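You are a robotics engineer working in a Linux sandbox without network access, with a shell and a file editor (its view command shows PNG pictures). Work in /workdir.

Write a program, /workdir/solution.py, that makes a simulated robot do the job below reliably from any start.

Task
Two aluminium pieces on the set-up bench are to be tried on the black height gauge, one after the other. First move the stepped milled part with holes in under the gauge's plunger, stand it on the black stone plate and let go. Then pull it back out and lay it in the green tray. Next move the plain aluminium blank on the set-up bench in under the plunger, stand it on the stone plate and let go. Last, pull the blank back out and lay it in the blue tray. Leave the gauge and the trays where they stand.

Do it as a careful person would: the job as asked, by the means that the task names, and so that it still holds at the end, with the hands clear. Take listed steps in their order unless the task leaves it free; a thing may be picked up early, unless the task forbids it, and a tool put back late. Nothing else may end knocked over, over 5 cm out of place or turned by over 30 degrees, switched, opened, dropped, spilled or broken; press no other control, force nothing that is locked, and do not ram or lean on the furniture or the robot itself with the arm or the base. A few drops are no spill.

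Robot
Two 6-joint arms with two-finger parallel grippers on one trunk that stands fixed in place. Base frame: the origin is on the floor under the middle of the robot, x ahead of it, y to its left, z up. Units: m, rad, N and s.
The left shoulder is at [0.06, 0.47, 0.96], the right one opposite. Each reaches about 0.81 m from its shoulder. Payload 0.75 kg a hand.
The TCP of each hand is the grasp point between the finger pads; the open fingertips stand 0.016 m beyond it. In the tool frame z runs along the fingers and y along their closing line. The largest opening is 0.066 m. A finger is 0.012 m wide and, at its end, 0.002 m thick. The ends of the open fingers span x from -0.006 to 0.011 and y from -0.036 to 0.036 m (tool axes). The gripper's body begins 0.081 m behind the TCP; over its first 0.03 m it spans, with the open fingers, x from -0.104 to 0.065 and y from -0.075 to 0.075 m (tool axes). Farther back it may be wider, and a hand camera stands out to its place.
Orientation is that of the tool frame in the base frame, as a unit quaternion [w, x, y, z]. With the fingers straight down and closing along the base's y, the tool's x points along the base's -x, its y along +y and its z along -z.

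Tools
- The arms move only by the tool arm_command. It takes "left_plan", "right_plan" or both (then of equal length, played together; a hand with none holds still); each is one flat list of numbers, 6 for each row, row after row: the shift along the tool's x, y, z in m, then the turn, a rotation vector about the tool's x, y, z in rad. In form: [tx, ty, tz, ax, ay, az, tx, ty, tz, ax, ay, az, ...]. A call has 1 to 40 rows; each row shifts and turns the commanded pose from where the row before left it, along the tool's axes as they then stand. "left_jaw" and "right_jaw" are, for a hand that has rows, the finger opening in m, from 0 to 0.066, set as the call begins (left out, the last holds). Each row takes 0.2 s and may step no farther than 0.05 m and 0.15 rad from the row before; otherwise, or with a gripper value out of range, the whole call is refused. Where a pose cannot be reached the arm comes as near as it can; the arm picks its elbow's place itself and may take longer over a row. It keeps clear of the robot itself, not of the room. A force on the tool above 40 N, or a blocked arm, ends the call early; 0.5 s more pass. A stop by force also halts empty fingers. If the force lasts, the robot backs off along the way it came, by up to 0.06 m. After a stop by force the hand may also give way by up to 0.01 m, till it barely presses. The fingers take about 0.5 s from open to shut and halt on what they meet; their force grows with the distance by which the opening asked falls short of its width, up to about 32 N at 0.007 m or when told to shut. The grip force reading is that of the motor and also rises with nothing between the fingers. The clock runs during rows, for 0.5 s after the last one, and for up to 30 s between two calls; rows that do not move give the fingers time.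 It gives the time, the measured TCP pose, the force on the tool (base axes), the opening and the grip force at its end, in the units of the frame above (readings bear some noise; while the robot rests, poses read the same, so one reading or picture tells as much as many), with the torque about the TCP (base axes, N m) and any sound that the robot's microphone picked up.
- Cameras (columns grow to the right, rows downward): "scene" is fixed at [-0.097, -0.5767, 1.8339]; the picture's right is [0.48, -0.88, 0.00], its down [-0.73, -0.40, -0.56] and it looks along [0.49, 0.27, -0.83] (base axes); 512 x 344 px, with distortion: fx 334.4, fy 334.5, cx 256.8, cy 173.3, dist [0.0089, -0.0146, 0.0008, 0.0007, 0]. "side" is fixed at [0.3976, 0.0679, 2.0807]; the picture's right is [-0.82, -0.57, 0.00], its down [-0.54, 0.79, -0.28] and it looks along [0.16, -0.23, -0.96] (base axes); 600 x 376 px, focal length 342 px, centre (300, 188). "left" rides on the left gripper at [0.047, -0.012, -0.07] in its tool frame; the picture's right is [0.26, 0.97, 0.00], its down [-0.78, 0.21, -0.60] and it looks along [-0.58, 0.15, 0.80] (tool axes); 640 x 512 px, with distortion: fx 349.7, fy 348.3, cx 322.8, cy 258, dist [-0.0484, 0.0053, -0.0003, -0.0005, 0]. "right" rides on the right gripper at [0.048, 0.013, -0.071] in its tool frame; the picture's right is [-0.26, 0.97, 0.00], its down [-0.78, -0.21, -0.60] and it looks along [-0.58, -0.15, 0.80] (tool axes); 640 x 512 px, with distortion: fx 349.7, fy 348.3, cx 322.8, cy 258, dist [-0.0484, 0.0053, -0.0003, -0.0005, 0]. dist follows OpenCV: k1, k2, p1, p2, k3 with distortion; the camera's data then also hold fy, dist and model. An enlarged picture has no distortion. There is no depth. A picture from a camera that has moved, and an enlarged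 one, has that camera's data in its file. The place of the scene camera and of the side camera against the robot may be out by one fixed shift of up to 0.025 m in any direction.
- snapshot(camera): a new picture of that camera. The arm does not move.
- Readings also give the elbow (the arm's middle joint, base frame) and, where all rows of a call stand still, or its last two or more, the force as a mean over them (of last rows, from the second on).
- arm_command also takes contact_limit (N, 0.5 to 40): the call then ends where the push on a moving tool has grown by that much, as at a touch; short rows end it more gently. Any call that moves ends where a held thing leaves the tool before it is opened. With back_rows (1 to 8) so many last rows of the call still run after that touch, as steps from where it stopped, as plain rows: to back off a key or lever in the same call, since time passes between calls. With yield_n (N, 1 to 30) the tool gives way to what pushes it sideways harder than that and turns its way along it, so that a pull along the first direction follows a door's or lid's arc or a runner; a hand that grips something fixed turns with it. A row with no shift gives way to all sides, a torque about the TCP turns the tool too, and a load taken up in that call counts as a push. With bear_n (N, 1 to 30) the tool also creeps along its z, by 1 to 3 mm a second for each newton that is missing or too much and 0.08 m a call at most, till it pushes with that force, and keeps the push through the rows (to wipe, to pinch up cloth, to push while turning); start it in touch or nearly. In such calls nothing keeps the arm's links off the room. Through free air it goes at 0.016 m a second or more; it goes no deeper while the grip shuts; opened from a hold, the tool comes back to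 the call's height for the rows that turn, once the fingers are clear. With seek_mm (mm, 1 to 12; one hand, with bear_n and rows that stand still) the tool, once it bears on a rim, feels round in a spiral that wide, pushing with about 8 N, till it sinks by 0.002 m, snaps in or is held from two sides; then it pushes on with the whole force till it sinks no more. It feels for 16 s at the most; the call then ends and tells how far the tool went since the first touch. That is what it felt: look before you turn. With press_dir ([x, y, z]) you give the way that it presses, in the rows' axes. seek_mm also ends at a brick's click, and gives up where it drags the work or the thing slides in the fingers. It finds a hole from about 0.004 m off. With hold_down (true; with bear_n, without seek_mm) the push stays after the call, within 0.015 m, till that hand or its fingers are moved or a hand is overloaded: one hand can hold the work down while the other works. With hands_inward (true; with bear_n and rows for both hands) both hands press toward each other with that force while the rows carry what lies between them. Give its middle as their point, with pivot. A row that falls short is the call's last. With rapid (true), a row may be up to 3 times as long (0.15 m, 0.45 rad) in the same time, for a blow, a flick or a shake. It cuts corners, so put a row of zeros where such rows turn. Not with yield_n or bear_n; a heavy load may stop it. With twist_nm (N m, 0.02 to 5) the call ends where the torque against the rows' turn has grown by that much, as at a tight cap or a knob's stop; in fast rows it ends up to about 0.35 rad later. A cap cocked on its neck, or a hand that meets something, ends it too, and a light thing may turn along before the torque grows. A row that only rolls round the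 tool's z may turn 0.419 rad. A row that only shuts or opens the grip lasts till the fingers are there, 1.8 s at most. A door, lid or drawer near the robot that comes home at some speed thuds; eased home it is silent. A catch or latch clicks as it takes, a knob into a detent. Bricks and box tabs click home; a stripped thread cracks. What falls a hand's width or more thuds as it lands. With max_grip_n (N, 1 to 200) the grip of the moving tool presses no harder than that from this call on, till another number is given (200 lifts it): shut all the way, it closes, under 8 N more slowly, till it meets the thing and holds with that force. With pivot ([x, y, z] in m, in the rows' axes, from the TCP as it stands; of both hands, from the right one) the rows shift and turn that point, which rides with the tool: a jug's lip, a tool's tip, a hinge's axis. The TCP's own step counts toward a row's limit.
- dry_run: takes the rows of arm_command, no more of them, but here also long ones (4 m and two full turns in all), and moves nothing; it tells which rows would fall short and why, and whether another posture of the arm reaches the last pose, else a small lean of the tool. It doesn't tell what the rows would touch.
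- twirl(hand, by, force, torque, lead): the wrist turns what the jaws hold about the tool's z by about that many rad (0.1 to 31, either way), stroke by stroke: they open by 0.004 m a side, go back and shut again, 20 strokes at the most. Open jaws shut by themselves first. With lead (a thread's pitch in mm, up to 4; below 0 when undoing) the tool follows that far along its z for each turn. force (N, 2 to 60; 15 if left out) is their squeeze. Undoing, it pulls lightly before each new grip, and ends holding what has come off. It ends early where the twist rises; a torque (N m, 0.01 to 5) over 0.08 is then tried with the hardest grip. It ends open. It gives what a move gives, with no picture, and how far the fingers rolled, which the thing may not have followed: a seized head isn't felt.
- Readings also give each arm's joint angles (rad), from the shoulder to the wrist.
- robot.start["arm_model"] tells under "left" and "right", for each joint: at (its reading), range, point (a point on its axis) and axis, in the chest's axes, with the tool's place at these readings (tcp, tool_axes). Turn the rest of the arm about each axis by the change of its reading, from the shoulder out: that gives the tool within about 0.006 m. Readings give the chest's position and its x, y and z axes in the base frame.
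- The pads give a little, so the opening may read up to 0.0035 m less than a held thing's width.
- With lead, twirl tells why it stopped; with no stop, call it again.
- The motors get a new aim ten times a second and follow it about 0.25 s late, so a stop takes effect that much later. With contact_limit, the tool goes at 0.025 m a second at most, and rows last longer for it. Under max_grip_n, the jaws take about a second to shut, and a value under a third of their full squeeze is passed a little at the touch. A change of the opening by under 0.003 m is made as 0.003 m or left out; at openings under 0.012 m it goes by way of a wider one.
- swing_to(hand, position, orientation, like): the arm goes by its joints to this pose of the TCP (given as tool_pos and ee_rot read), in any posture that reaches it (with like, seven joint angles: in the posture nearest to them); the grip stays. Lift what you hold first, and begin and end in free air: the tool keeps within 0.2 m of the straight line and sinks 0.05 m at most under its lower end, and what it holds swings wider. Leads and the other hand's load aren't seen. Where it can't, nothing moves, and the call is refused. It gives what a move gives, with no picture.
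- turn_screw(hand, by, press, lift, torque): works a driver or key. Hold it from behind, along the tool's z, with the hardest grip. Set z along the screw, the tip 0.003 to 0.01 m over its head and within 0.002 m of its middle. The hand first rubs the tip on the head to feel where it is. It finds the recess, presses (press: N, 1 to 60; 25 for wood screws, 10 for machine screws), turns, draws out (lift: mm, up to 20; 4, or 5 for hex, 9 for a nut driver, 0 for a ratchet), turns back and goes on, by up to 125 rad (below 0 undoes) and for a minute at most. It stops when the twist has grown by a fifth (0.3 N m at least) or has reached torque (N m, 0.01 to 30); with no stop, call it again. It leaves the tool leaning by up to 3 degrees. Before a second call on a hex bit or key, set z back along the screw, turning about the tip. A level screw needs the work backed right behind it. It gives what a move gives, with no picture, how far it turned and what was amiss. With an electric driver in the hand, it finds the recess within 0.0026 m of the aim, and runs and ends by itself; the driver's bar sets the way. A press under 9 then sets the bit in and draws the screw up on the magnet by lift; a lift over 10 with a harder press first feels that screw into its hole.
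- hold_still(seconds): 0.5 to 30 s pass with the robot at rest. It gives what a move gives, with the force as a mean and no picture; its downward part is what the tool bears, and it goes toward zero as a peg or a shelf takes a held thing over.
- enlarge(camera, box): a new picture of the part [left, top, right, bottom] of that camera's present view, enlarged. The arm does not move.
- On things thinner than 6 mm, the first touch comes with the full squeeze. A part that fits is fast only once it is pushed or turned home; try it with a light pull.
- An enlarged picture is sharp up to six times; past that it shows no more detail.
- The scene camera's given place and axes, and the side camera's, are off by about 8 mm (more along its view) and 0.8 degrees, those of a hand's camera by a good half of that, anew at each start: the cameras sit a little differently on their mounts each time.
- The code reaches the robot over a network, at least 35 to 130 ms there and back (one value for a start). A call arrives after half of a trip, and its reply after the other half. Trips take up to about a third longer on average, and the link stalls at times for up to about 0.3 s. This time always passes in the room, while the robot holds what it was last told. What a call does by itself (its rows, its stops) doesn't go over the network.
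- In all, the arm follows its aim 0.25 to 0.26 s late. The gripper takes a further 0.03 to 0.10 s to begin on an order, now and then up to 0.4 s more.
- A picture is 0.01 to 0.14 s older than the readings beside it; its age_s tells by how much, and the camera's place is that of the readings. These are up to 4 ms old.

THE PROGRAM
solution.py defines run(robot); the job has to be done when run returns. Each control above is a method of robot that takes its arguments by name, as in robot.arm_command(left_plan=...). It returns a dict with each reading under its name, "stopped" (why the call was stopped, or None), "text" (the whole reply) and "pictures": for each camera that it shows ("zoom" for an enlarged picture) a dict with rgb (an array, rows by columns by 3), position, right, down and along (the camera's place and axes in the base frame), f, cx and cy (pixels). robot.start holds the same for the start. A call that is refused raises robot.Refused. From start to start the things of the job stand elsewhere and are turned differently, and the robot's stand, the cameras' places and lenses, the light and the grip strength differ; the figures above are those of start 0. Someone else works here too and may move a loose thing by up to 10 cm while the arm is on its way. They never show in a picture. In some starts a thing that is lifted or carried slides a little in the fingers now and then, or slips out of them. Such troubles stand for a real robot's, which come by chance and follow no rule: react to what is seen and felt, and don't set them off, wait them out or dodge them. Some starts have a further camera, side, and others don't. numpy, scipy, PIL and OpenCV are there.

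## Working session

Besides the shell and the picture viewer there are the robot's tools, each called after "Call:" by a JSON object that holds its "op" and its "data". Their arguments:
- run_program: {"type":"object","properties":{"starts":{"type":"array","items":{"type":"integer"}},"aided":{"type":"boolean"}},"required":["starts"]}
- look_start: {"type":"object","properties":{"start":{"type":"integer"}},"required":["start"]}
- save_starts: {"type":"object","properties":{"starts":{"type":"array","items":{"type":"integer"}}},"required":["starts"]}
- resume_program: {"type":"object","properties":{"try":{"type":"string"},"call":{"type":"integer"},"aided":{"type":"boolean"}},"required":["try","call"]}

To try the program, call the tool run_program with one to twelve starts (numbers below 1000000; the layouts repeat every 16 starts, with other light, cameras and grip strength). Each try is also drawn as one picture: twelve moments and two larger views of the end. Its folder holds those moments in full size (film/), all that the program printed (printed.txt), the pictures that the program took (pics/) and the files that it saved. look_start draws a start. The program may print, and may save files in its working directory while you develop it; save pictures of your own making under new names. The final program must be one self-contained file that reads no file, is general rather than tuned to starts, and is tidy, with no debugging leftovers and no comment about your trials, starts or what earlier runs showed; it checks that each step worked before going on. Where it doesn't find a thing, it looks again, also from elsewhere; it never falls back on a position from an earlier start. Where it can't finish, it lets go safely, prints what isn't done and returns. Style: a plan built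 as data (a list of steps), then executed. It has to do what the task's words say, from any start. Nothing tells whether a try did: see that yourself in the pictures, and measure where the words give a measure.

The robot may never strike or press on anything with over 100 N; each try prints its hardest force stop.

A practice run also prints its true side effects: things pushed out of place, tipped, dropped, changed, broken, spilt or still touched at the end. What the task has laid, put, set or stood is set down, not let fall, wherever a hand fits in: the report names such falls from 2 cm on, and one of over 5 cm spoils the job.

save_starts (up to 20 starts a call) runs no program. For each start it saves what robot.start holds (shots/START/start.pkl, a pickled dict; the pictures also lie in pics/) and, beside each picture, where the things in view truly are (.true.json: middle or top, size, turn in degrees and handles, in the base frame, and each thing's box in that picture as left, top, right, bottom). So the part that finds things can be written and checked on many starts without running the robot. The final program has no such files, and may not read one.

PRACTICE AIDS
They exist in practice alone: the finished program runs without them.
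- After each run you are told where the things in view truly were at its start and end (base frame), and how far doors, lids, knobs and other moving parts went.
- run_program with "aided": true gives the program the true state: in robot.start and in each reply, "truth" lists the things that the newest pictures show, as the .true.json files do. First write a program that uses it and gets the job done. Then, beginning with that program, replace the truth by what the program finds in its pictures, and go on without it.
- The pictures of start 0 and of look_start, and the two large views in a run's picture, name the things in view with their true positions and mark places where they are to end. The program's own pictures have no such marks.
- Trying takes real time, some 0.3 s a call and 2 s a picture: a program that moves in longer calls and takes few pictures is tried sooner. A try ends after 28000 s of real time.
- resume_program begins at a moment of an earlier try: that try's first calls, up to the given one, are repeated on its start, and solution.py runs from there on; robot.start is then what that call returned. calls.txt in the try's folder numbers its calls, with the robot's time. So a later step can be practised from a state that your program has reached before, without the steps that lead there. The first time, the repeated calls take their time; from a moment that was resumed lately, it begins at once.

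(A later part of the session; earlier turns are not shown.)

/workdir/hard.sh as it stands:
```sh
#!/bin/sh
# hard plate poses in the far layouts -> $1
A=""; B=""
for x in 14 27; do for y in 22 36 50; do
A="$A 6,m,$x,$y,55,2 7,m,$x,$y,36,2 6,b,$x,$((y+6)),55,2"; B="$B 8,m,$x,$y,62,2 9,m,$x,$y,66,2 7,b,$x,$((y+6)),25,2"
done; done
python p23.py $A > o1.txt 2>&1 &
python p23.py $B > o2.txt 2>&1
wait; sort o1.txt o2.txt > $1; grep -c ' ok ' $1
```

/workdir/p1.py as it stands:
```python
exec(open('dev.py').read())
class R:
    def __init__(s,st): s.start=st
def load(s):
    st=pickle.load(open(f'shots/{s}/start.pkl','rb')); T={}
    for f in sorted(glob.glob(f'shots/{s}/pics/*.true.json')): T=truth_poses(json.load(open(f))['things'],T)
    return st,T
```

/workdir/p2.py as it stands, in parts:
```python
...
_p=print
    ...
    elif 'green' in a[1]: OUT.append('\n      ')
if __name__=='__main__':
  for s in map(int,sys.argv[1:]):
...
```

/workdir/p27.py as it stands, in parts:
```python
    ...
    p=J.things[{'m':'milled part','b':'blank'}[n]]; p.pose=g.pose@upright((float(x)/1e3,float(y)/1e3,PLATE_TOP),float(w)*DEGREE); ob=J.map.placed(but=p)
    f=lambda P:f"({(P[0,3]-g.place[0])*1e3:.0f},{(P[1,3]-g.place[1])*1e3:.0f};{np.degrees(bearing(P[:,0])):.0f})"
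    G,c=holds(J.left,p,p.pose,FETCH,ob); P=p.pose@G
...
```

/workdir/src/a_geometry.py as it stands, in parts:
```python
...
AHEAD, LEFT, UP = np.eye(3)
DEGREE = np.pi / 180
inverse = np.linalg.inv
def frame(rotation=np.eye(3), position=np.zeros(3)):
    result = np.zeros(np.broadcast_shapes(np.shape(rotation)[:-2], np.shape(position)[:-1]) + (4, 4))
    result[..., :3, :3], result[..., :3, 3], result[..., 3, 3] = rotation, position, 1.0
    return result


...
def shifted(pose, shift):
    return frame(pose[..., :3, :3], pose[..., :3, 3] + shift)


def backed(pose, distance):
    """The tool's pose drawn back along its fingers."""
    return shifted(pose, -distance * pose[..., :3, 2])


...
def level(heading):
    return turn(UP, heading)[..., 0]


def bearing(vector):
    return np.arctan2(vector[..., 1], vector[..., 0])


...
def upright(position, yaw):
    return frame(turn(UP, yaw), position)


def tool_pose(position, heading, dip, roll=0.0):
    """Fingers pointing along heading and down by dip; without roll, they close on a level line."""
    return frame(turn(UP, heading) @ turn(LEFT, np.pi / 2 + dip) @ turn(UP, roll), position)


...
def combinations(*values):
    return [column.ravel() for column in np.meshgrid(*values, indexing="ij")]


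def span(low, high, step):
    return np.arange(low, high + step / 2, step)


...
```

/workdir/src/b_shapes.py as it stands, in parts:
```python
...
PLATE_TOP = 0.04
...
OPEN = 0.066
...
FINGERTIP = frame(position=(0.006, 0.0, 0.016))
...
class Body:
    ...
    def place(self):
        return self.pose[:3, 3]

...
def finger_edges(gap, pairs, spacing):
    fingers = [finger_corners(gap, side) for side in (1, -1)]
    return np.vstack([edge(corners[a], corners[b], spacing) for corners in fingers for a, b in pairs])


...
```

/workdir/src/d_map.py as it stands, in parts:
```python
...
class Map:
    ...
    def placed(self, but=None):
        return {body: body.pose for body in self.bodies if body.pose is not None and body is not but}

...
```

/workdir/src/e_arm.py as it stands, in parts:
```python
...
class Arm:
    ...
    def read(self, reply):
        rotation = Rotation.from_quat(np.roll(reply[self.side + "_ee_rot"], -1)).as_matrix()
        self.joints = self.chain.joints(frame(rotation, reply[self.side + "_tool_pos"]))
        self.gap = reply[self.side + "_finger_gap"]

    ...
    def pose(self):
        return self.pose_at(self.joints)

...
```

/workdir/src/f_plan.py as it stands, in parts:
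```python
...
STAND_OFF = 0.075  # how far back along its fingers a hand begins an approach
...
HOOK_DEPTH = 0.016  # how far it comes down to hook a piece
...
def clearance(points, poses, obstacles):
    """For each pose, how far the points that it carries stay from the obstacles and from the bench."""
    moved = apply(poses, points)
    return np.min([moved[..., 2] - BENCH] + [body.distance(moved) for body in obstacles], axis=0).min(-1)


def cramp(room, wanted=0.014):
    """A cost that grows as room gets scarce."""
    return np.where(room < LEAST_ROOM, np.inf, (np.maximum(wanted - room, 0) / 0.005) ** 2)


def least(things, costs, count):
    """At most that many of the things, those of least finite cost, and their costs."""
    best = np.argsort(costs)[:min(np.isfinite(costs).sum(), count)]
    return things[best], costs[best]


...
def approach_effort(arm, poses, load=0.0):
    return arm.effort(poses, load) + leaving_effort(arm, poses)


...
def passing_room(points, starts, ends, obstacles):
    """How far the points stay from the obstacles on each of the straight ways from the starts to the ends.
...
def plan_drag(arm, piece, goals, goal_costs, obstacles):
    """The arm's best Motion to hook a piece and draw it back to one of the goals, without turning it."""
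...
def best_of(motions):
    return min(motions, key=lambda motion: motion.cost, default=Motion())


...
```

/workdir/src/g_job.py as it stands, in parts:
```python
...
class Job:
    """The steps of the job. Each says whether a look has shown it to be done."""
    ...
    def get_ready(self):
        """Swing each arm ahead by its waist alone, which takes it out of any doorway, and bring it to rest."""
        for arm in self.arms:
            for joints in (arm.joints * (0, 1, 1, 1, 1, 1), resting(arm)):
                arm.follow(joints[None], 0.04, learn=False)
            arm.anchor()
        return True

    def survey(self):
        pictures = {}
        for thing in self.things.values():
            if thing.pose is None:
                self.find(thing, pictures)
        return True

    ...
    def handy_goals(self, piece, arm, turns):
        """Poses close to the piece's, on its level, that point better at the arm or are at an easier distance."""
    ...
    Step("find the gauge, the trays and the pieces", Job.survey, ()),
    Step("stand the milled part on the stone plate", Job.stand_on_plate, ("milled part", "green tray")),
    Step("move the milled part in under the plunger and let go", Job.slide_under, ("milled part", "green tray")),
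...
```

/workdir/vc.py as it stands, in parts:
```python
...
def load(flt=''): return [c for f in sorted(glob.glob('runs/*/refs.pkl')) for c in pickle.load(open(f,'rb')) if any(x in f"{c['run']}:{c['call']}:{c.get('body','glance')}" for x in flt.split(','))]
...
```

```bash
cd /workdir; grep -c ' ok ' h1.txt; cut -c1-150 h1.txt | head -40
```

```text
21
6,b,14,28,55,2 FAIL [139s] Ul c65 d20 h-55 (28,4;23) m4ga | Ul c66 d20 h-29 (56,10;14) m3ga | Fl^ c40 d24 h-10 (44,-26;-18) m8beH | Ul c50 d20 h12 (55
6,b,14,42,55,2 FAIL [33s] - | - | - | Not done: pull  back out; lay  in the blue tray
6,b,14,56,55,2 FAIL [35s] - |   X | - |   X | - |   X | Not done: lay  in the blue tray
6,b,27,28,55,2 FAIL [20s] - | - | - | Not done: pull  back out; lay  in the blue tray
6,b,27,42,55,2 FAIL [32s] - |   X | - |   X | - |   X | Not done: lay  in the blue tray
6,b,27,56,55,2 FAIL [49s] - |   X | - |   X | - |   X | Not done: lay  in the blue tray
6,m,14,22,55,2 ok [52s] Ul c60 d20 h-68 (31,12;62) m5ga | Fl^ c45 d24 h-80 (22,-19;79) m6beH | Fl^ c42 d31 h90 (15,-27;65) m8gaH | P50 | Sr c29 d16 h-
6,m,14,36,55,2 ok [23s] Dl^ c61 d31 h-61 (-47,54;55) m5ga | Cl c2 d40 h90 (0,0;55) m15grH |       
6,m,14,50,55,2 ok [27s] Dl^ c61 d31 h-52 (-42,40;55) m7ga | Cl c2 d40 h90 (0,0;-65) m15grH |       
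6,m,27,22,55,2 FAIL [22s] Ul c66 d28 h-68 (37,16;61) m4ga | - | - | Not done: pull  back out; lay  in the gr
6,m,27,36,55,2 FAIL [35s] - |   X | - |   X | - |   X | Not done: lay  in the green tray
6,m,27,50,55,2 ok [23s] Dl^ c67 d31 h-51 (-45,52;55) m3ga | Cl c1 d45 h90 (0,0;55) m13gaH |       
7,b,14,28,25,2 ok [11s] Sl c15 d26 h0 (-60,-50;15) m3gaH | Cl c9 d25 h-8 (-44,50;-30) m4beH
7,b,14,42,25,2 FAIL [67s] - | - | - | Not done: pull  back out; lay  in the blue tray
7,b,14,56,25,2 ok [9s] Cl c15 d30 h-15 (-44,50;-30) m4ga
7,b,27,28,25,2 ok [8s] Sl c13 d28 h0 (-60,-50;15) m7ga | Cl c8 d25 h0 (-44,50;-30) m4beH
7,b,27,42,25,2 ok [42s] Cl c53 d25 h0 (-54,26;40) m-3gaH | Cl c11 d25 h-8 (-44,50;-30) m4beH
7,b,27,56,25,2 ok [190s] Ul c59 d20 h-26 (38,60;18) m24ga | Ul c58 d28 h3 (49,51;32) m5ga | Ul c50 d28 h-40 (56,53;31) m14ga | Ul c51 d20 h83 (52,43;1
7,m,14,22,36,2 ok [29s] Ul c48 d28 h-45 (23,4;26) m9ga | Sl c20 d28 h-8 (-52,22;30) m5ga | Cl c1 d35 h0 (0,0;30) m14gr |       
7,m,14,36,36,2 FAIL [240s] Ul c50 d28 h-40 (24,43;36) m15ga | Ul^ c58 d28 h-25 (32,17;21) m7ga | Sl c36 d26 h-8 (29,18;17) m-1gaH | Sl c20 d26 h0 (37,
7,m,14,50,36,2 ok [94s] Ul c57 d20 h-34 (30,18;23) m4ga | Ul^ c48 d20 h-26 (34,8;19) m11ga | Ul^ c47 d28 h-30 (38,3;21) m6ga | Ul c55 d28 h-5 (50,3;21
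7,m,27,22,36,2 FAIL [90s] Ul c58 d28 h-35 (33,12;30) m7ga | Ul^ c51 d28 h-33 (42,5;24) m5ga | Fl^ c34 d24 h0 (31,25;26) m5gaH | Ul c46 d28 h-36 (36,15
7,m,27,36,36,2 FAIL [405s] Ul c51 d28 h-30 (37,43;33) m13ga | Fl^ c38 d24 h-20 (36,17;21) m6beH | Ul^ c49 d28 h-29 (44,6;22) m6ga | Fl^ c32 d24 h0 (33
7,m,27,50,36,2 ok [258s] Ul c52 d28 h-29 (37,57;37) m11ga | Ul^ c53 d28 h-23 (41,51;39) m10ga | Fl^ c38 d31 h-10 (34,39;18) m2ga | Ul c45 d28 h-16 (38
8,m,14,22,62,2 ok [33s] Ul c59 d28 h-67 (32,13;65) m5ga | Fl^ c44 d24 h-80 (23,-27;68) m6beH | P50 | Sr c28 d16 h-15 (-52,-42;75) m3blH | Cl c1 d40 h9
8,m,14,36,62,2 ok [22s] Dl^ c58 d31 h-69 (-48,47;62) m5ga | Cl c2 d45 h90 (0,0;59) m13gaH |       
8,m,14,50,62,2 ok [27s] Dl^ c57 d31 h-68 (-48,61;62) m5ga | Sl c12 d18 h90 (-56,95;-64) m13ga | Cl c1 d40 h90 (0,0;-61) m14gr |       
8,m,27,22,62,2 FAIL [37s] Ul c60 d28 h-76 (38,17;64) m6ga | - |   X | - |   X | - |   X | Not done: lay  in the green tray
8,m,27,36,62,2 FAIL [33s] - |   X | - |   X | - |   X | Not done: lay  in the green tray
8,m,27,50,62,2 ok [21s] Dl^ c63 d31 h-59 (-45,43;62) m3ga | Cl c1 d50 h90 (0,0;-76) m12gaH |       
9,m,14,22,66,2 ok [16s] Ul c38 d20 h-76 (3,-12;74) m5ga | Sl c7 d26 h90 (-44,38;83) m16gaH | Cl c1 d45 h90 (0,0;-69) m15grH |       
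9,m,14,36,66,2 ok [21s] Dl^ c60 d31 h-73 (-41,60;66) m5ga | Cl c1 d45 h90 (0,0;-69) m11gaH |       
9,m,14,50,66,2 ok [20s] Dl^ c55 d31 h-64 (-49,56;66) m6ga | Cl c1 d45 h90 (0,0;51) m14gaH |       
9,m,27,22,66,2 ok [25s] Ul c56 d28 h-80 (38,18;70) m5ga | Fl^ c43 d28 h-85 (23,-26;71) m5gaH | P50 | Sr c29 d16 h-15 (-52,-42;75) m3blH | Cl c1 d35 h9
9,m,27,36,66,2 FAIL [29s] - |   X | - |   X | - |   X | Not done: lay  in the green tray
9,m,27,50,66,2 ok [23s] Dl^ c62 d31 h-63 (-54,64;66) m3ga | Cl c1 d50 h90 (0,0;-69) m10gaH |       
```

```bash
cd /workdir && cat > p29.py <<'E'
# p29.py case... : open-hand hooks versus shut ones
exec(open('p2.py').read().split("if __name__")[0])
_hooks=hooks; _hp=hand_points
def open_hooks(arm, piece, obstacles):
    aside, swing, dip, roll, finger = combinations(span(-0.018, 0.018, 0.009), span(-40, 40, 8), span(26, 56, 5), span(-160, 180, 20), (1,-1))
    heading = bearing(piece.place - arm.chain.shoulder) + swing * DEGREE - piece.yaw
    way, start = level(heading), aside[:, None] * level(heading + np.pi / 2) + UP * piece.height
    runs = ((piece.length / 2, piece.width / 2) - start[:, :2] * np.sign(way[:, :2])) / (np.abs(way[:, :2]) + 1e-9)
    squareness = np.abs(way[np.arange(len(way)), runs.argmin(1)])
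    tips=frame(position=np.outer(finger,LEFT*OPEN/2))@FINGERTIP
    poses = tool_pose(np.zeros(3), heading, dip * DEGREE, roll * DEGREE)@inverse(tips)
    E=finger_edges(0.0, ((0, 3), (1, 4), (2, 5)), 1.0)[:, 3:6].reshape(2,3,3)[(finger<0).astype(int)]
    slope = np.einsum('nj,nkj->nk',poses[:,2,:3],E).min(1) / 0.058
    poses = piece.pose @ shifted(poses, start + way * (runs.min(1, keepdims=True) + 0.012) - np.outer(0.012 * slope, UP))
    costs = (aside / 0.012) ** 2 + (roll / 100) ** 2 + ((slope - 0.6) / 0.2) ** 2 + (1 - squareness) / 0.08
    costs[(slope < 0.22) | (np.ptp(runs, axis=1) < 0.006)] = np.inf
    poses, costs = least(poses, costs + approach_effort(arm, poses), 6000)
    H=arm.points
    poses, costs = least(poses, costs + cramp(clearance(H, poses, obstacles), 0.0), 2000)
    poses, costs = least(poses, costs + cramp(clearance(H, poses, [piece])+.005, 0.0), 500)
    above = shifted(poses, UP * HOOK_DEPTH)
    rooms = [passing_room(H, backed(above,STAND_OFF+.03), above, [*obstacles, piece]), passing_room(H, above, poses, obstacles)]
    return least(poses, costs + cramp(np.min(rooms, axis=0)), 90)
for case in sys.argv[1:]:
    L,n,x,y,w=case.split(',')[:5]; st,T=load(int(L)); J=Job(R(st)); J.get_ready(); J.survey(); g=J.gauge
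    p=J.things[{'m':'milled part','b':'blank'}[n]]; p.pose=g.pose@upright((float(x)/1e3,float(y)/1e3,PLATE_TOP),float(w)*DEGREE); ob=J.map.placed(but=p)
    f=lambda P:f"({(P[0,3]-g.place[0])*1e3:.0f},{(P[1,3]-g.place[1])*1e3:.0f};{np.degrees(bearing(P[:,0])):.0f})"
    out=[]
    for hk,hp in ((_hooks,_hp),(open_hooks,lambda s,g:_hp(s,OPEN))):
        hooks=hk; hand_points=hp; P,c=hk(J.left,p,ob)
        m=best_of(plan_drag(J.left,p,*J.handy_goals(p,u,0.0),ob) for u in J.arms)
        t=f'{len(c)} c{c.min(initial=99):.0f}'
        if m.arm: q=p.pose@m.way[1]; t+=f" -> c{m.cost:.0f} {f(m.goal)} h{np.degrees(bearing(q[:,2])):.0f} d{np.degrees(np.arcsin(-q[2,2])):.0f} roll{np.degrees(np.arctan2(q[2,1],-q[2,0])):.0f}"
        out.append(t.ljust(46))
    hand_points=_hp
    _p(case.ljust(14),*out,flush=True)
E
A=""; B=""
for x in 14 27; do for y in 22 36 50; do
A="$A 6,m,$x,$y,55 7,m,$x,$y,36 6,b,$x,$((y+6)),55"; B="$B 8,m,$x,$y,62 9,m,$x,$y,66 7,b,$x,$((y+6)),25"
done; done
timeout 560 python p29.py $A > o1.txt 2>&1 &
timeout 560 python p29.py $B > o2.txt 2>&1; wait; sort o1.txt o2.txt | head -40
```

```text
6,b,14,28,55   0 c99                                          4 c8 -> c33 (-47,46;55) h-14 d26 roll20       
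6,b,14,42,55   0 c99                                          1 c10                                         
6,b,14,56,55   0 c99                                          0 c99                                         
6,b,27,28,55   0 c99                                          0 c99                                         
6,b,27,42,55   0 c99                                          0 c99                                         
6,b,27,56,55   0 c99                                          0 c99                                         
6,m,14,22,55   0 c99                                          4 c7 -> c31 (-47,40;55) h-23 d31 roll20       
6,m,14,36,55   6 c12 -> c31 (-47,54;55) h-6 d31 roll180       6 c7 -> c30 (-47,54;55) h-22 d31 roll20       
6,m,14,50,55   10 c12 -> c31 (-42,40;55) h3 d31 roll180       3 c8 -> c33 (-47,68;55) h-13 d26 roll20       
6,m,27,22,55   0 c99                                          0 c99                                         
6,m,27,36,55   0 c99                                          0 c99                                         
6,m,27,50,55   1 c18 -> c37 (-45,52;55) h4 d31 roll180        0 c99                                         
7,b,14,28,25   0 c99                                          4 c12 -> c23 (-39,47;25) h-20 d31 roll20      
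7,b,14,42,25   0 c99                                          0 c99                                         
7,b,14,56,25   0 c99                                          0 c99                                         
7,b,27,28,25   0 c99                                          0 c99                                         
7,b,27,42,25   0 c99                                          0 c99                                         
7,b,27,56,25   0 c99                                          0 c99                                         
7,m,14,22,36   0 c99                                          4 c9 -> c21 (-42,31;36) h-5 d31 roll20        
7,m,14,36,36   0 c99                                          2 c9 -> c20 (-54,61;36) h-20 d31 roll20       
7,m,14,50,36   0 c99                                          0 c99                                         
7,m,27,22,36   0 c99                                          1 c11 -> c35 (3,54;36) h-20 d31 roll20        
7,m,27,36,36   0 c99                                          0 c99                                         
7,m,27,50,36   0 c99                                          0 c99                                         
8,m,14,22,62   1 c15 -> c33 (-48,33;62) h0 d31 roll180        2 c7 -> c28 (-48,33;62) h-8 d31 roll20        
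8,m,14,36,62   7 c11 -> c28 (-48,47;62) h-7 d31 roll180       4 c9 -> c30 (-48,47;62) h-7 d31 roll20        
8,m,14,50,62   3 c11 -> c27 (-48,61;62) h-6 d31 roll180       2 c10 -> c31 (-48,61;62) h-14 d26 roll20      
8,m,27,22,62   0 c99                                          0 c99                                         
8,m,27,36,62   0 c99                                          0 c99                                         
8,m,27,50,62   1 c15 -> c33 (-45,43;62) h3 d31 roll180        0 c99                                         
9,m,14,22,66   1 c15 -> c33 (-49,28;66) h0 d31 roll180        3 c7 -> c27 (-49,28;66) h-8 d31 roll20        
9,m,14,36,66   7 c10 -> c30 (-41,60;66) h-7 d31 roll180       4 c8 -> c31 (-41,60;66) h-23 d31 roll20       
9,m,14,50,66   14 c10 -> c25 (-49,56;66) h2 d31 roll180       0 c99                                         
9,m,27,22,66   0 c99                                          0 c99                                         
9,m,27,36,66   0 c99                                          0 c99                                         
9,m,27,50,66   1 c15 -> c32 (-54,64;66) h3 d31 roll180        0 c99                                         
```

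```bash
cd /workdir && cp old3/src_v4/g_job.py src/g_job.py && diff old3/src_v4/f_plan.py src/f_plan.py | head -80; cat src/c_vision.py | head -120
```

```text
89a90,100
> def is_across(grips):
>     """Whether the fingers close along the length of the piece, for each of its holds."""
>     return np.abs(grips[:, 1, 1]) < 0.7
> 
> 
> def shut_points(arm, piece, grips):
>     """For each of the holds, the points of the hand once it has shut on the piece."""
>     hands = np.array([hand_points(arm.side, width) for width in (piece.width, piece.length)])
>     return hands[is_across(grips).astype(int)]
> 
> 
109d119
<         obstacles = [*obstacles, Body(piece.name, piece.solids, pose=pose)]
113a124,127
>     if rough:
>         costs += cramp(clearance(shut_points(arm, piece, grips), pose @ grips, obstacles), 0.0)
>         grips, costs = least(grips, costs, len(grips))
>         obstacles = [*obstacles, Body(piece.name, piece.solids, pose=pose)]
136,139c150,152
<     across = (np.abs(grips[:, 1, 1]) < 0.7).astype(int)
<     costs[..., across == 1] += np.inf if routes.shape[1] > 1 else 0.0 if lifting else 6.0
<     ways, widths = ways.reshape(-1, *routes.shape[1:]), (piece.width, piece.length)
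<     hands = np.array([hand_points(arm.side, width) for width in widths])
---
>     across = is_across(grips)
>     costs[..., across] += np.inf if routes.shape[1] > 1 else 0.0 if lifting else 6.0
>     ways, hands = ways.reshape(-1, *routes.shape[1:]), shut_points(arm, piece, grips)
143c156
<         way, grip, shut = ways[batch], grips[batch % len(grips)], hands[across[batch % len(grips)]]
---
>         way, grip, shut = ways[batch], grips[batch % len(grips)], hands[batch % len(grips)]
156c169,170
<     return Motion(cost, arm, manner, grips[grip], widths[across[grip]], ways[best], routes[route, -1])
---
>     width = piece.length if across[grip] else piece.width
>     return Motion(cost, arm, manner, grips[grip], width, ways[best], routes[route, -1])
230,231c244
<     """The Motions in which the arm's shut fingers push against a side of a piece, which turns as it slides."""
<     slants, runs = combinations(span(-24, 24, 12) * DEGREE, (0.012, 0.024, 0.036))
---
>     """The Motions in which the arm's shut fingers push square against a side of a piece, which turns as it slides."""
233c246
<     for side, share in zip(*combinations(span(0, 270, 90) * DEGREE, span(-1, 1, 0.5))):
---
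>     for side, share in zip(*combinations(span(0, 270, 90) * DEGREE, span(-1, 1, 0.25))):
238,240c251,253
<         for slant, run in zip(slants, runs) if len(starts) else ():
<             yaw = run * np.cross(point, -level(side + slant))[2] / SPREAD ** 2
<             goal = piece.pose @ upright(-run * level(side + slant + yaw / 2), yaw)
---
>         for run in span(0.012, 0.044, 0.008) if len(starts) else ():
>             yaw = run * np.cross(outward, point)[2] / SPREAD ** 2
>             goal = piece.pose @ upright(-run * level(side + 0.75 * yaw), yaw)
245c258
<             totals = costs + (slant / 0.3) ** 2 + arm.effort(ends) + cramp(np.min(rooms, axis=0))
---
>             totals = costs + arm.effort(ends) + cramp(np.min(rooms, axis=0))


# --------------------------------------------------------------------------
# Finding shapes in pictures by their edges
# --------------------------------------------------------------------------

def camera_pose(picture):
    axes = np.column_stack([picture["right"], picture["down"], picture["along"]])
    return frame(Rotation.from_matrix(axes).as_matrix(), picture["position"])


def look_up(image, pixels):
    table = np.ascontiguousarray(pixels, np.float32).reshape(-1, *pixels.shape[-2:])
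    return cv2.remap(image, table, None, cv2.INTER_LINEAR).reshape(pixels.shape[:-1] + image.shape[2:])


class View:
    """A picture freed of distortion, the run of its edges, the eye that took it, and the camera's supposed pose."""

    def __init__(self, picture, eye, pose, scale=1.0):
        self.eye, self.pose, self.screens = eye, pose, {}
        square = np.array([[picture["f"], 0, picture["cx"]], [0, picture["f"], picture["cy"]], [0, 0, 1]])
        lens = np.array([square[0], [0, picture.get("fy", picture["f"]), picture["cy"]], square[2]])
        rgb = cv2.undistort(picture["rgb"], lens, np.array(picture.get("dist", np.zeros(5))), None, square)
        rgb = cv2.resize(rgb.astype(np.float32), None, fx=scale, fy=scale, interpolation=cv2.INTER_AREA)
        self.focal = picture["f"] * scale
        self.centre = ((lens[:2, 2] + 0.5) * scale - 0.5).astype(np.float32)
        self.image = cv2.GaussianBlur(rgb, (0, 0), 0.9)
        self.free = np.zeros(rgb.shape[:2], np.float32)
        self.free[4:-4, 4:-4] = 1.0
        detail = self.image - cv2.GaussianBlur(self.image, (0, 0), 4.0) * 0.5
        dx, dy = (cv2.Sobel(detail, cv2.CV_32F, i, 1 - i, scale=0.125) for i in (1, 0))
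        xx, yy, xy = (cv2.GaussianBlur((a * b).mean(2), (0, 0), 1.2) for a, b in ((dx, dx), (dy, dy), (dx, dy)))
        self.noise = max(float(np.sqrt(np.percentile(xx + yy, 30))), 0.1)
        self.grain = np.dstack([xx - yy, 2 * xy]) / (xx + yy + (2.5 * self.noise) ** 2)[..., None]

    def pixels(self, points, camera=None):
        seen = apply(inverse(self.pose if camera is None else camera), points)
        return seen[..., :2] / np.maximum(seen[..., 2:], 0.005) * self.focal + self.centre

    def shows(self, points):
        return look_up(self.free, self.pixels(points)) > 0.9

    def tint(self, points, channel, camera=None):
        """How far that colour channel outshines the red one at the points, from -1 to 1."""
        rgb = look_up(self.image, self.pixels(points, camera))
        return (rgb[..., channel] - rgb[..., 0]) / (rgb[..., channel] + rgb[..., 0] + 5)

    def coloured(self, points, channel):
        """Where the picture has a strong colour of that channel at the points."""
        return (look_up(self.image, self.pixels(points)).argmax(-1) == channel) & (self.tint(points, channel) > 0.125)

    def cover(self, points, margin=3):
        """Leave the part of the picture behind these points out of account."""
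        hull = cv2.convexHull(self.pixels(points).astype(np.int32))
        cv2.fillConvexPoly(self.free, hull, 0.0)
        cv2.polylines(self.free, [hull], True, 0.0, 2 * margin)

    def draw(self, edges, poses):
        """Pixel, normal, length and depth of each bit of edge, for poses given in the camera's frame."""
        edges, poses = edges.astype(np.float32), poses.astype(np.float32)
        x, y, z = np.moveaxis(poses[:, :3, :3] @ edges[:, :3].T + poses[:, :3, 3:], 1, 0)
        dx, dy, dz = np.moveaxis(poses[:, :3, :3] @ edges[:, 3:6].T, 1, 0)
        eye = -np.einsum("nij,ni->nj", poses[:, :3, :3], poses[:, :3, 3])
        faces = [eye @ face.T >= (edges[:, :3] * face).sum(1) for face in (edges[:, 6:9], edges[:, 9:12])]
        shown = (faces[0] | faces[1]) & (z > 0.02)
        z = np.maximum(z, 0.02)
        nx, ny = y / z * dz - dy, dx - x / z * dz
        length = np.hypot(nx, ny) + 1e-9
        nx, ny = nx / length, ny / length
        scale = self.focal / z
        offset = edges[:, 12] * np.sqrt(1 + ((nx * x + ny * y) / z) ** 2)
        pixel = np.dstack([(x + nx * offset) * scale, (y + ny * offset) * scale]) + self.centre
        return pixel, np.dstack([nx, ny]), length * scale * shown, z

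    def agreement(self, grain, pixel, normal):
        """1 where the picture has an edge across the normal, -1 where it has one along it."""
        found = look_up(grain, pixel)
        nx, ny = normal[..., 0], normal[..., 1]
        return found[..., 0] * (nx * nx - ny * ny) + found[..., 1] * 2 * nx * ny

    def rough_scores(self, edges, poses, blur, balanced=False):
        """How well the edges lie along the picture's, for each pose. Balanced, those along each axis count alike."""
        grain = cv2.GaussianBlur(self.grain * self.free[..., None], (0, 0), blur)
        edges = edges[::len(edges) // 110 + 1]
        groups = (edges[:, 3:6] != 0 if balanced else np.ones((len(edges), 1))).astype(np.float32)
        scores = []
        for batch in np.array_split(poses, len(poses) // 1000 + 1):
            pixel, normal, length, _ = self.draw(edges, batch)
            length = np.minimum(length, 20.0)
            scores.append((self.agreement(grain, pixel, normal) * length @ groups / (length @ groups + 10)).mean(1))
        return np.concatenate(scores)

    def nearest_edges(self, pixel, normal, reach):
        """For each pixel, how far along its normal the likeliest edge lies, and how clear that edge is."""
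        across = np.arange(-reach - 2, reach + 3)
        spots = pixel[:, None] + across[:, None] * normal[:, None]
        along = normal[:, None, ::-1] * (1, -1)
        profile = np.mean([look_up(self.image, spots + along * k) for k in (-4, -2, 0, 2, 4)], axis=0)
        slope = np.sqrt(((profile[:, 2:] - profile[:, :-2]) ** 2).mean(2)) / 2
        before, here, after = slope[:, :-2], slope[:, 1:-1], slope[:, 2:]
        agreement = np.maximum(self.agreement(self.grain, spots[:, 2:-2], normal[:, None]), 0)
        clear = (here >= before) * (here > after) * np.sqrt(agreement) * here / (here + 3 * self.noise)
        best = np.argmax(clear * np.exp(-(across[2:-2] / reach) ** 2), axis=1)
        pick = np.arange(len(pixel)), best
        fraction = (after - before)[pick] / (2 * (2 * here - before - after)[pick] + 1e-6)
        return best - reach + np.clip(fraction, -0.5, 0.5), clear[pick]


def hidden(points, eye, placed, margin):
    """Which of the points lie behind a solid of the placed bodies (a dict of their poses)."""
    result = np.zeros(len(points), bool)
    for body, pose in placed.items():
        start, end = apply(inverse(pose), points)[:, None], apply(inverse(pose), eye)
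        half = body.solids[:, 3:6] - 0.15 * body.solids[:, 6:] - 0.0007
        way = end - start + 1e-9
        low, high = ((body.solids[:, :3] + side * half - start) / way for side in (-1, 1))
        enter, leave = np.minimum(low, high).max(2), np.maximum(low, high).min(2)
        result |= ((enter < leave) & (enter > 0) & (enter < 1)
                   & (enter * np.linalg.norm(way, axis=2) > margin[:, None])).any(1)
```

```bash
cd /workdir && sed -n 121,250p src/c_vision.py; cat src/d_map.py
```

```text
    return result


def shown_edges(view, camera, placed, body):
    """The bits of a body's edges that are in plain view: rows, world points, pixels, normals, lengths, depths."""
    pixel, normal, length, depth = (part[0] for part in view.draw(body.edges, (inverse(camera) @ placed[body])[None]))
    points = apply(placed[body], body.edges[:, :3])
    keep = (length > 0.5) & (look_up(view.free, pixel) > 0.9)
    keep[keep] = ~hidden(points[keep], camera[:3, 3], {**placed, **view.screens}, 1.5 * np.abs(body.edges[keep, 12]))
    return [part[keep] for part in (body.edges, points, pixel, normal, np.minimum(length, 20.0), depth)]


def support(view, camera, placed, body):
    """How many pixels of a body's edges should show, and how well the picture bears them out, from 0 to 1.

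    A tray's colour has to end at its edges. A piece is marked down for a side that is missing, and for being mostly
    out of sight.
    """
    edges, _, pixel, normal, length, _ = shown_edges(view, camera, placed, body)
    if len(edges) == 0:
        return 0.0, 0.0
    miss, clear = view.nearest_edges(pixel, normal, 2)
    found = np.minimum(clear / 0.4, 1.0) * np.exp(-(miss / 2.0) ** 2)
    if body.colour is not None:
        beside = [edges[:, :3] * (1.05, 1.05, 0.0) + UP * height for height in (0.0, TRAY_RIM)]
        probes = apply(placed[body], np.array([edges[:, :3] * (0.94, 0.94, 1.0), *beside]))
        inside, low, high = view.tint(probes, body.colour, camera)
        found *= inside - np.minimum(low, high) > 0.25 * np.median(inside)
    if not isinstance(body, Piece):
        return length.sum(), found @ length / max(length.sum(), 250.0)
    found = (found + np.clip(view.agreement(view.grain, pixel, normal) / 0.8, -1.0, 1.0)) / 2
    whole = np.minimum(view.draw(body.edges, (inverse(camera) @ placed[body])[None])[2], 20.0).sum()
    sides = [(edges[:, 3 + axis] != 0) & (edges[:, 1 - axis] * sign > 0) for axis in (0, 1) for sign in (1, -1)]
    corners = [(edges[:, 5] != 0) & (edges[:, :2] * (x, y) > 0).all(1) for x in (1, -1) for y in (1, -1)]
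    sides, corners = ([part for part in parts if length[part].sum() > 20] for parts in (sides, corners))
    shares = [np.average(found[part], weights=length[part]) for part in sides + corners * (len(sides) < 3)]
    weakest = min(shares) if len(shares) > 2 else 0.0
    in_sight = min(1.0, length.sum() / whole / 0.55)
    return length.sum(), (0.75 * np.average(found, weights=length) + 0.25 * weakest) * in_sight


Fit = namedtuple("Fit", "view camera placed change spread quality overall strain")


def refine(view, prior, camera, placed, reaches=(6, 5, 4, 3, 2, 2)):
    """Draw the camera and the bodies onto the picture's edges, sought within so many pixels, round by round.

    prior is the covariance of six numbers by which the camera may be off the view's pose, and six for each body.
    """
    firmness, first = inverse(prior), placed
    change = np.r_[difference(camera, view.pose), np.zeros(6 * len(placed))]
    for reach in reaches:
        matrix, vector = firmness.copy(), -firmness @ change
        for i, body in enumerate(placed):
            _, points, pixel, normal, length, depth = shown_edges(view, camera, placed, body)
            if len(points) == 0:
                continue
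            miss, clear = view.nearest_edges(pixel, normal, reach)
            slant = -((pixel - view.centre) * normal).sum(1)
            pull = np.c_[normal * view.focal, slant] / depth[:, None] @ camera[:3, :3].T
            slopes = np.c_[-pull, -np.cross(points - camera[:3, 3], pull),
                           pull, np.cross(points - placed[body][:3, 3], pull)]
            weight = clear * length / 25 / (1 + (miss / (0.5 * reach)) ** 2) / (0.4 * reach) ** 2
            rows = np.r_[:6, 6 + 6 * i:12 + 6 * i]
            matrix[np.ix_(rows, rows)] += slopes.T @ (slopes * weight[:, None])
            vector[rows] += slopes.T @ (miss * weight)
        change = change + np.linalg.solve(matrix, vector)
        camera = nudged(view.pose, change[:6])
        placed = {body: nudged(first[body], part) for body, part in zip(first, change[6:].reshape(-1, 6))}
    lengths, shares = np.array([support(view, camera, placed, body) for body in placed]).reshape(-1, 2).T
    return Fit(view, camera, placed, change, inverse(matrix), dict(zip(placed, shares)),
               shares @ lengths / max(lengths.sum(), 100.0), 0.004 * change @ firmness @ change)


def distinct(view, edges, poses, scores, count):
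    """Indices of the best poses, leaving out those that look like a better one."""
    order = np.argsort(-scores)[:400]
    pixel = view.draw(edges[::len(edges) // 20 + 1], poses[order])[0]
    chosen = []
    for i in range(len(order)):
        if len(chosen) < count and all(np.abs(pixel[i] - pixel[k]).mean() > 5 for k in chosen):
            chosen.append(i)
    return order[chosen]


def homed(scores, start, changes):
    """The pose near start that does best by scores(poses, blur), in two rounds of the changes."""
    for share, blur in ((1.0, 3.0), (0.4, 2.0)):
        near = nudged(start, changes * share)
        start = near[np.argmax(scores(near, blur))]
    return start


def find_camera(view, prior, placed):
    """The best fit of the camera to the placed bodies, sought all over its doubt against the first of them."""
    def scores(cameras, blur):
        return view.rough_scores(edges, inverse(cameras), blur)

    fits = [refine(view, prior, view.pose, placed, (*wide, 4, 3, 2, 2)) for wide in ((), (10, 8, 6, 5))]
    rows = [np.zeros((0, 13))]
    for body, pose in placed.items():
        edges, points = shown_edges(view, view.pose, placed, body)[:2]
        rows.append(np.c_[points, edges[:, 3:6] @ pose[:3, :3].T, np.zeros((len(edges), 6)), edges[:, 12]])
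    edges = np.vstack(rows)
    if len(edges) >= 15:
        relative = np.eye(6, len(prior))
        relative[:3, 6:9] = -np.eye(3)
        changes = np.random.default_rng(0).multivariate_normal(np.zeros(6), relative @ prior @ relative.T, 30000)
        cameras = nudged(view.pose, changes)
        for start in cameras[distinct(view, edges, inverse(cameras), scores(cameras, 4.0), 6)]:
            fits.append(refine(view, prior, homed(scores, start, changes[:1500] * 0.4), placed))
    return max(fits, key=lambda fit: fit.overall - fit.strain)


def find_body(looks, placed, body, poses, doubt):
    """Likely places of one more body, within that doubt of one of the poses; for each, a fit to each of the looks.

    A look is a view, the prior for it and the placed bodies, and the pose of its camera.
    """
    def scores(guesses, blur):
        return sum(view.rough_scores(body.edges, inverse(camera) @ guesses, blur, len(looks) > 1)
                   for view, _, camera in looks)

    spread = np.diag((8 * doubt + 1e-5) ** 2)
    changes = np.random.default_rng(0).normal(size=(150 * np.count_nonzero(doubt), 6)) * doubt
    best = distinct(looks[-1][0], body.edges, inverse(looks[-1][2]) @ poses, scores(poses, 2.5), 10)
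    return [[refine(view, block_diag(prior, spread), camera, {**placed, body: start}) for view, prior, camera in looks]
            for start in (homed(scores, start, changes) for start in poses[best])]


# --------------------------------------------------------------------------
# The map: where the things, the cameras and the hands truly are
# --------------------------------------------------------------------------

LEVEL_STEP = np.array([0.003, 0.003, 0.0, 0.0, 0.0, 0.06])  # about how far the nearest upright guess is off


def merit(fit, body):
    """How believable a fit of the body is."""
    return fit.quality[body] - fit.strain


class Map:
    """One Kalman filter over the places of the bodies and the errors of the eyes, which are cameras and arms."""

    def __init__(self, bodies):
        self.bodies, self.rows, self.spread = bodies, {}, np.zeros((0, 0))
        self.misses = {body: [] for body in bodies}  # where a close look has not found it

    def loosen(self, part, doubt, keep=0.0):
        """Keep only that share of the part's old doubt and its ties to the others, and add a new doubt."""
        if part not in self.rows:
            self.rows[part] = len(self.spread) + np.arange(len(doubt))
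            self.spread = np.pad(self.spread, (0, len(doubt)))
        rows = self.rows[part]
        self.spread[:, rows] *= keep
        self.spread.T[:, rows] *= keep
        self.spread[rows, rows] += np.square(doubt)

    def placed(self, but=None):
        return {body: body.pose for body in self.bodies if body.pose is not None and body is not but}

    def prior(self, view, placed):
        """How the camera and the bodies hang on the filter's numbers, and the covariance that this gives them."""
        slopes = np.zeros((6 + 6 * len(placed), len(self.spread)))
        slopes[:6, self.rows[view.eye]] = view.eye.slopes()
        for i, body in enumerate(placed):
            slopes[6 + 6 * i + np.arange(6), self.rows[body]] = 1.0
        noise = np.r_[[0.0007] * 3, [0.002] * 3, [0.0006, 0.0006, 1e-5, 1e-5, 1e-5, 0.004] * len(placed)]
        return slopes, slopes @ self.spread @ slopes.T + np.diag(noise ** 2)

    def learn(self, fit):
        """Pass what a fit has shown on to the bodies and the eyes."""
        slopes, prior = self.prior(fit.view, fit.placed)
        gain = self.spread @ slopes.T @ inverse(prior)
        self.spread -= gain @ (prior - fit.spread) @ gain.T
        self.spread = (self.spread + self.spread.T) / 2
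        for part, rows in self.rows.items():
            part.adjust(gain[rows] @ fit.change)

    def fit(self, view, placed):
        return find_camera(view, self.prior(view, placed)[1], placed)

    def look(self, view, body):
        """A view made ready for seeking the body: its camera is fitted to the other bodies."""
        others = self.placed(but=body)
        known = self.fit(view, others)
        return view, self.prior(view, others)[1], known.camera if known.overall > SEEN else view.pose

    def search(self, view, body, centre, radius):
        """The best fit of the body, upright within radius of centre; None if the view shows no place for it."""
        poses = self.standing(view, body, centre, radius)
        found = find_body([self.look(view, body)], self.placed(but=body), body, poses, LEVEL_STEP) if len(poses) else []
        return max((fits[0] for fits in found), key=lambda fit: merit(fit, body), default=None)

    def search_fallen(self, looks, piece, radius):
        """Adopt the pose of a piece, any way up, that all the looks bear out best; say whether there is one."""
        def belief(fits):
            return np.mean([merit(fit, piece) for fit in fits]) - 0.07 * (tilt_of(fits[0].placed[piece]) > 0.001)

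        guesses = [(self.standing(looks[-1][0], piece, piece.place, radius), LEVEL_STEP)]
        for attitudes in (piece.lying(), Rotation.random(4000, 0).as_matrix()):
            guesses.append((self.tumbled(piece, attitudes, radius), np.repeat([0.003, 0.09], 3)))
        found = [fits for poses, step in guesses if len(poses)
                 for fits in find_body(looks, self.placed(but=piece), piece, poses, step)]
        best = max(found, key=belief)
        if belief(best) > 0.45:
            self.adopt(best[-1], piece)
        return belief(best) > 0.45

    def adopt(self, fit, body):
        """Put the body where a search has found it."""
        body.pose = fit.placed[body]
        self.loosen(body, body.doubt(0.1, 0.5))
        placed = self.placed()
        self.learn(refine(fit.view, self.prior(fit.view, placed)[1], fit.camera, placed, (3, 2, 2)))

    def sight(self, view, body, radius, enough=SEEN):
        """Look for the body in a view, first where it should be and then within radius; learn from it if it shows."""
        fit = self.fit(view, {body: body.pose, **self.placed(but=body)})
        if merit(fit, body) < body.sure and not body.is_tilted:
            other = self.search(view, body, body.place, radius)
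            if other and merit(other, body) > max(merit(fit, body) + 0.05, SEEN):
                self.adopt(other, body)
                return True
        if merit(fit, body) > enough:
            self.learn(fit)
        return merit(fit, body) > enough

    def floor(self, points):
        """The height of the bench, or of the tray or plate that lies on it, under each of the points."""
        heights = np.full(np.shape(points)[:-1], BENCH)
        for stand in self.placed():
            if isinstance(stand, Stand):
                heights = np.maximum(heights, stand.height_under(points))
        return heights

    def is_level(self, places, radius):
        """Whether the floor is of one height all round each of the places."""
        return np.ptp(self.floor(places[:, None] + level(span(0, 315, 45) * DEGREE) * radius), axis=1) == 0

    def tumbled(self, piece, attitudes, radius):
        """Poses of a piece in those attitudes within radius of its place, let down so that they rest on two sides."""
        centre, cells, steps = piece.place, span(-0.16, 0.16, 0.002), span(-radius, radius, 0.007)
        ground = self.floor(centre + np.stack(np.meshgrid(cells, cells, 0.0), -1)[:, :, 0]).astype(np.float32)
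        spots, sides = np.column_stack(combinations(steps, steps)), level(span(0, 315, 45) * DEGREE)
        poses = []
        for attitude in frame(attitudes) @ frame(position=-piece.middle):
            points = apply(attitude, piece.points)
            points = points[points[:, 2] < 0.008]
            rises = look_up(ground, (spots[:, None] + points[:, :2] - cells[0]) / 0.002) - points[:, 2]
            touching = rises > rises.max(1, keepdims=True) - 0.007
            steady = (touching @ (points @ sides.T > 0).astype(np.float32)).all(1)
            poses.append(shifted(attitude, np.c_[spots + centre[:2], rises.max(1) - 0.002][steady]))
        return np.concatenate(poses)

    def standing(self, view, body, centre, radius):
        """Upright poses that the body could have, in view and within reach of the job."""
        steps = span(-radius, radius, 0.005 if isinstance(body, Piece) else 0.007)
        spots = np.column_stack(combinations(centre[0] + steps, centre[1] + steps, BENCH))
        if isinstance(body, Piece):
            spots[:, 2] = self.floor(spots)
        keep = view.shows(spots + UP * 0.02) & (np.abs(spots[:, :2] - WORK_MIDDLE) < WORK_HALF).all(1)
        for other in self.placed(but=body):
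            keep &= other.distance(spots + UP * 0.016) > 0.014
        for miss in self.misses[body] if isinstance(view.eye, FixedCamera) else []:
            keep &= np.linalg.norm(spots - miss, axis=1) > 0.025
        if body.colour is not None:
            ring = level(span(0, 315, 45) * DEGREE) * 0.08
            keep &= view.coloured(spots[:, None] + ring, body.colour).mean(1) > 0.6
        return upright(spots[keep, None], body.yaws + (0.0 if body.pose is None else body.yaw)).reshape(-1, 4, 4)


class FixedCamera:
    """A camera that stands in the room, a little off its given place."""

    DOUBT = np.array([0.015] * 3 + [0.012] * 3)

    def __init__(self, robot, name, chart):
        self.robot, self.name = robot, name
        self.picture = robot.start["pictures"][name]
        self.pose = camera_pose(self.picture)
        chart.loosen(self, self.DOUBT)

    def slopes(self):
        return np.eye(6)

    def adjust(self, change):
        self.pose = nudged(self.pose, change)

    def enlarged(self, centre, radius):
        """An enlarged picture of what lies within radius of centre; None if that is out of sight."""
        x, y, depth = apply(inverse(self.pose), centre)
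        size = np.array(self.picture["rgb"].shape[1::-1])
        pixel = np.array([x, y]) / depth * self.picture["f"] + (self.picture["cx"], self.picture["cy"])
        if depth < 0.1 or np.any(np.abs(pixel - size / 2) > size / 2 + 0.5 * radius / depth * self.picture["f"]):
            return None
        half = size / size[1] * np.clip(radius / depth * self.picture["f"], size[1] / 12, size[1] / 2)
        pixel = np.clip(pixel, half, size - half)
        corners = np.r_[pixel - half, pixel + half].round().astype(int).tolist()
        return self.robot.enlarge(camera=self.name, box=corners)["pictures"]["zoom"]

    def view(self, picture):
        return View(picture, self, self.pose)
```

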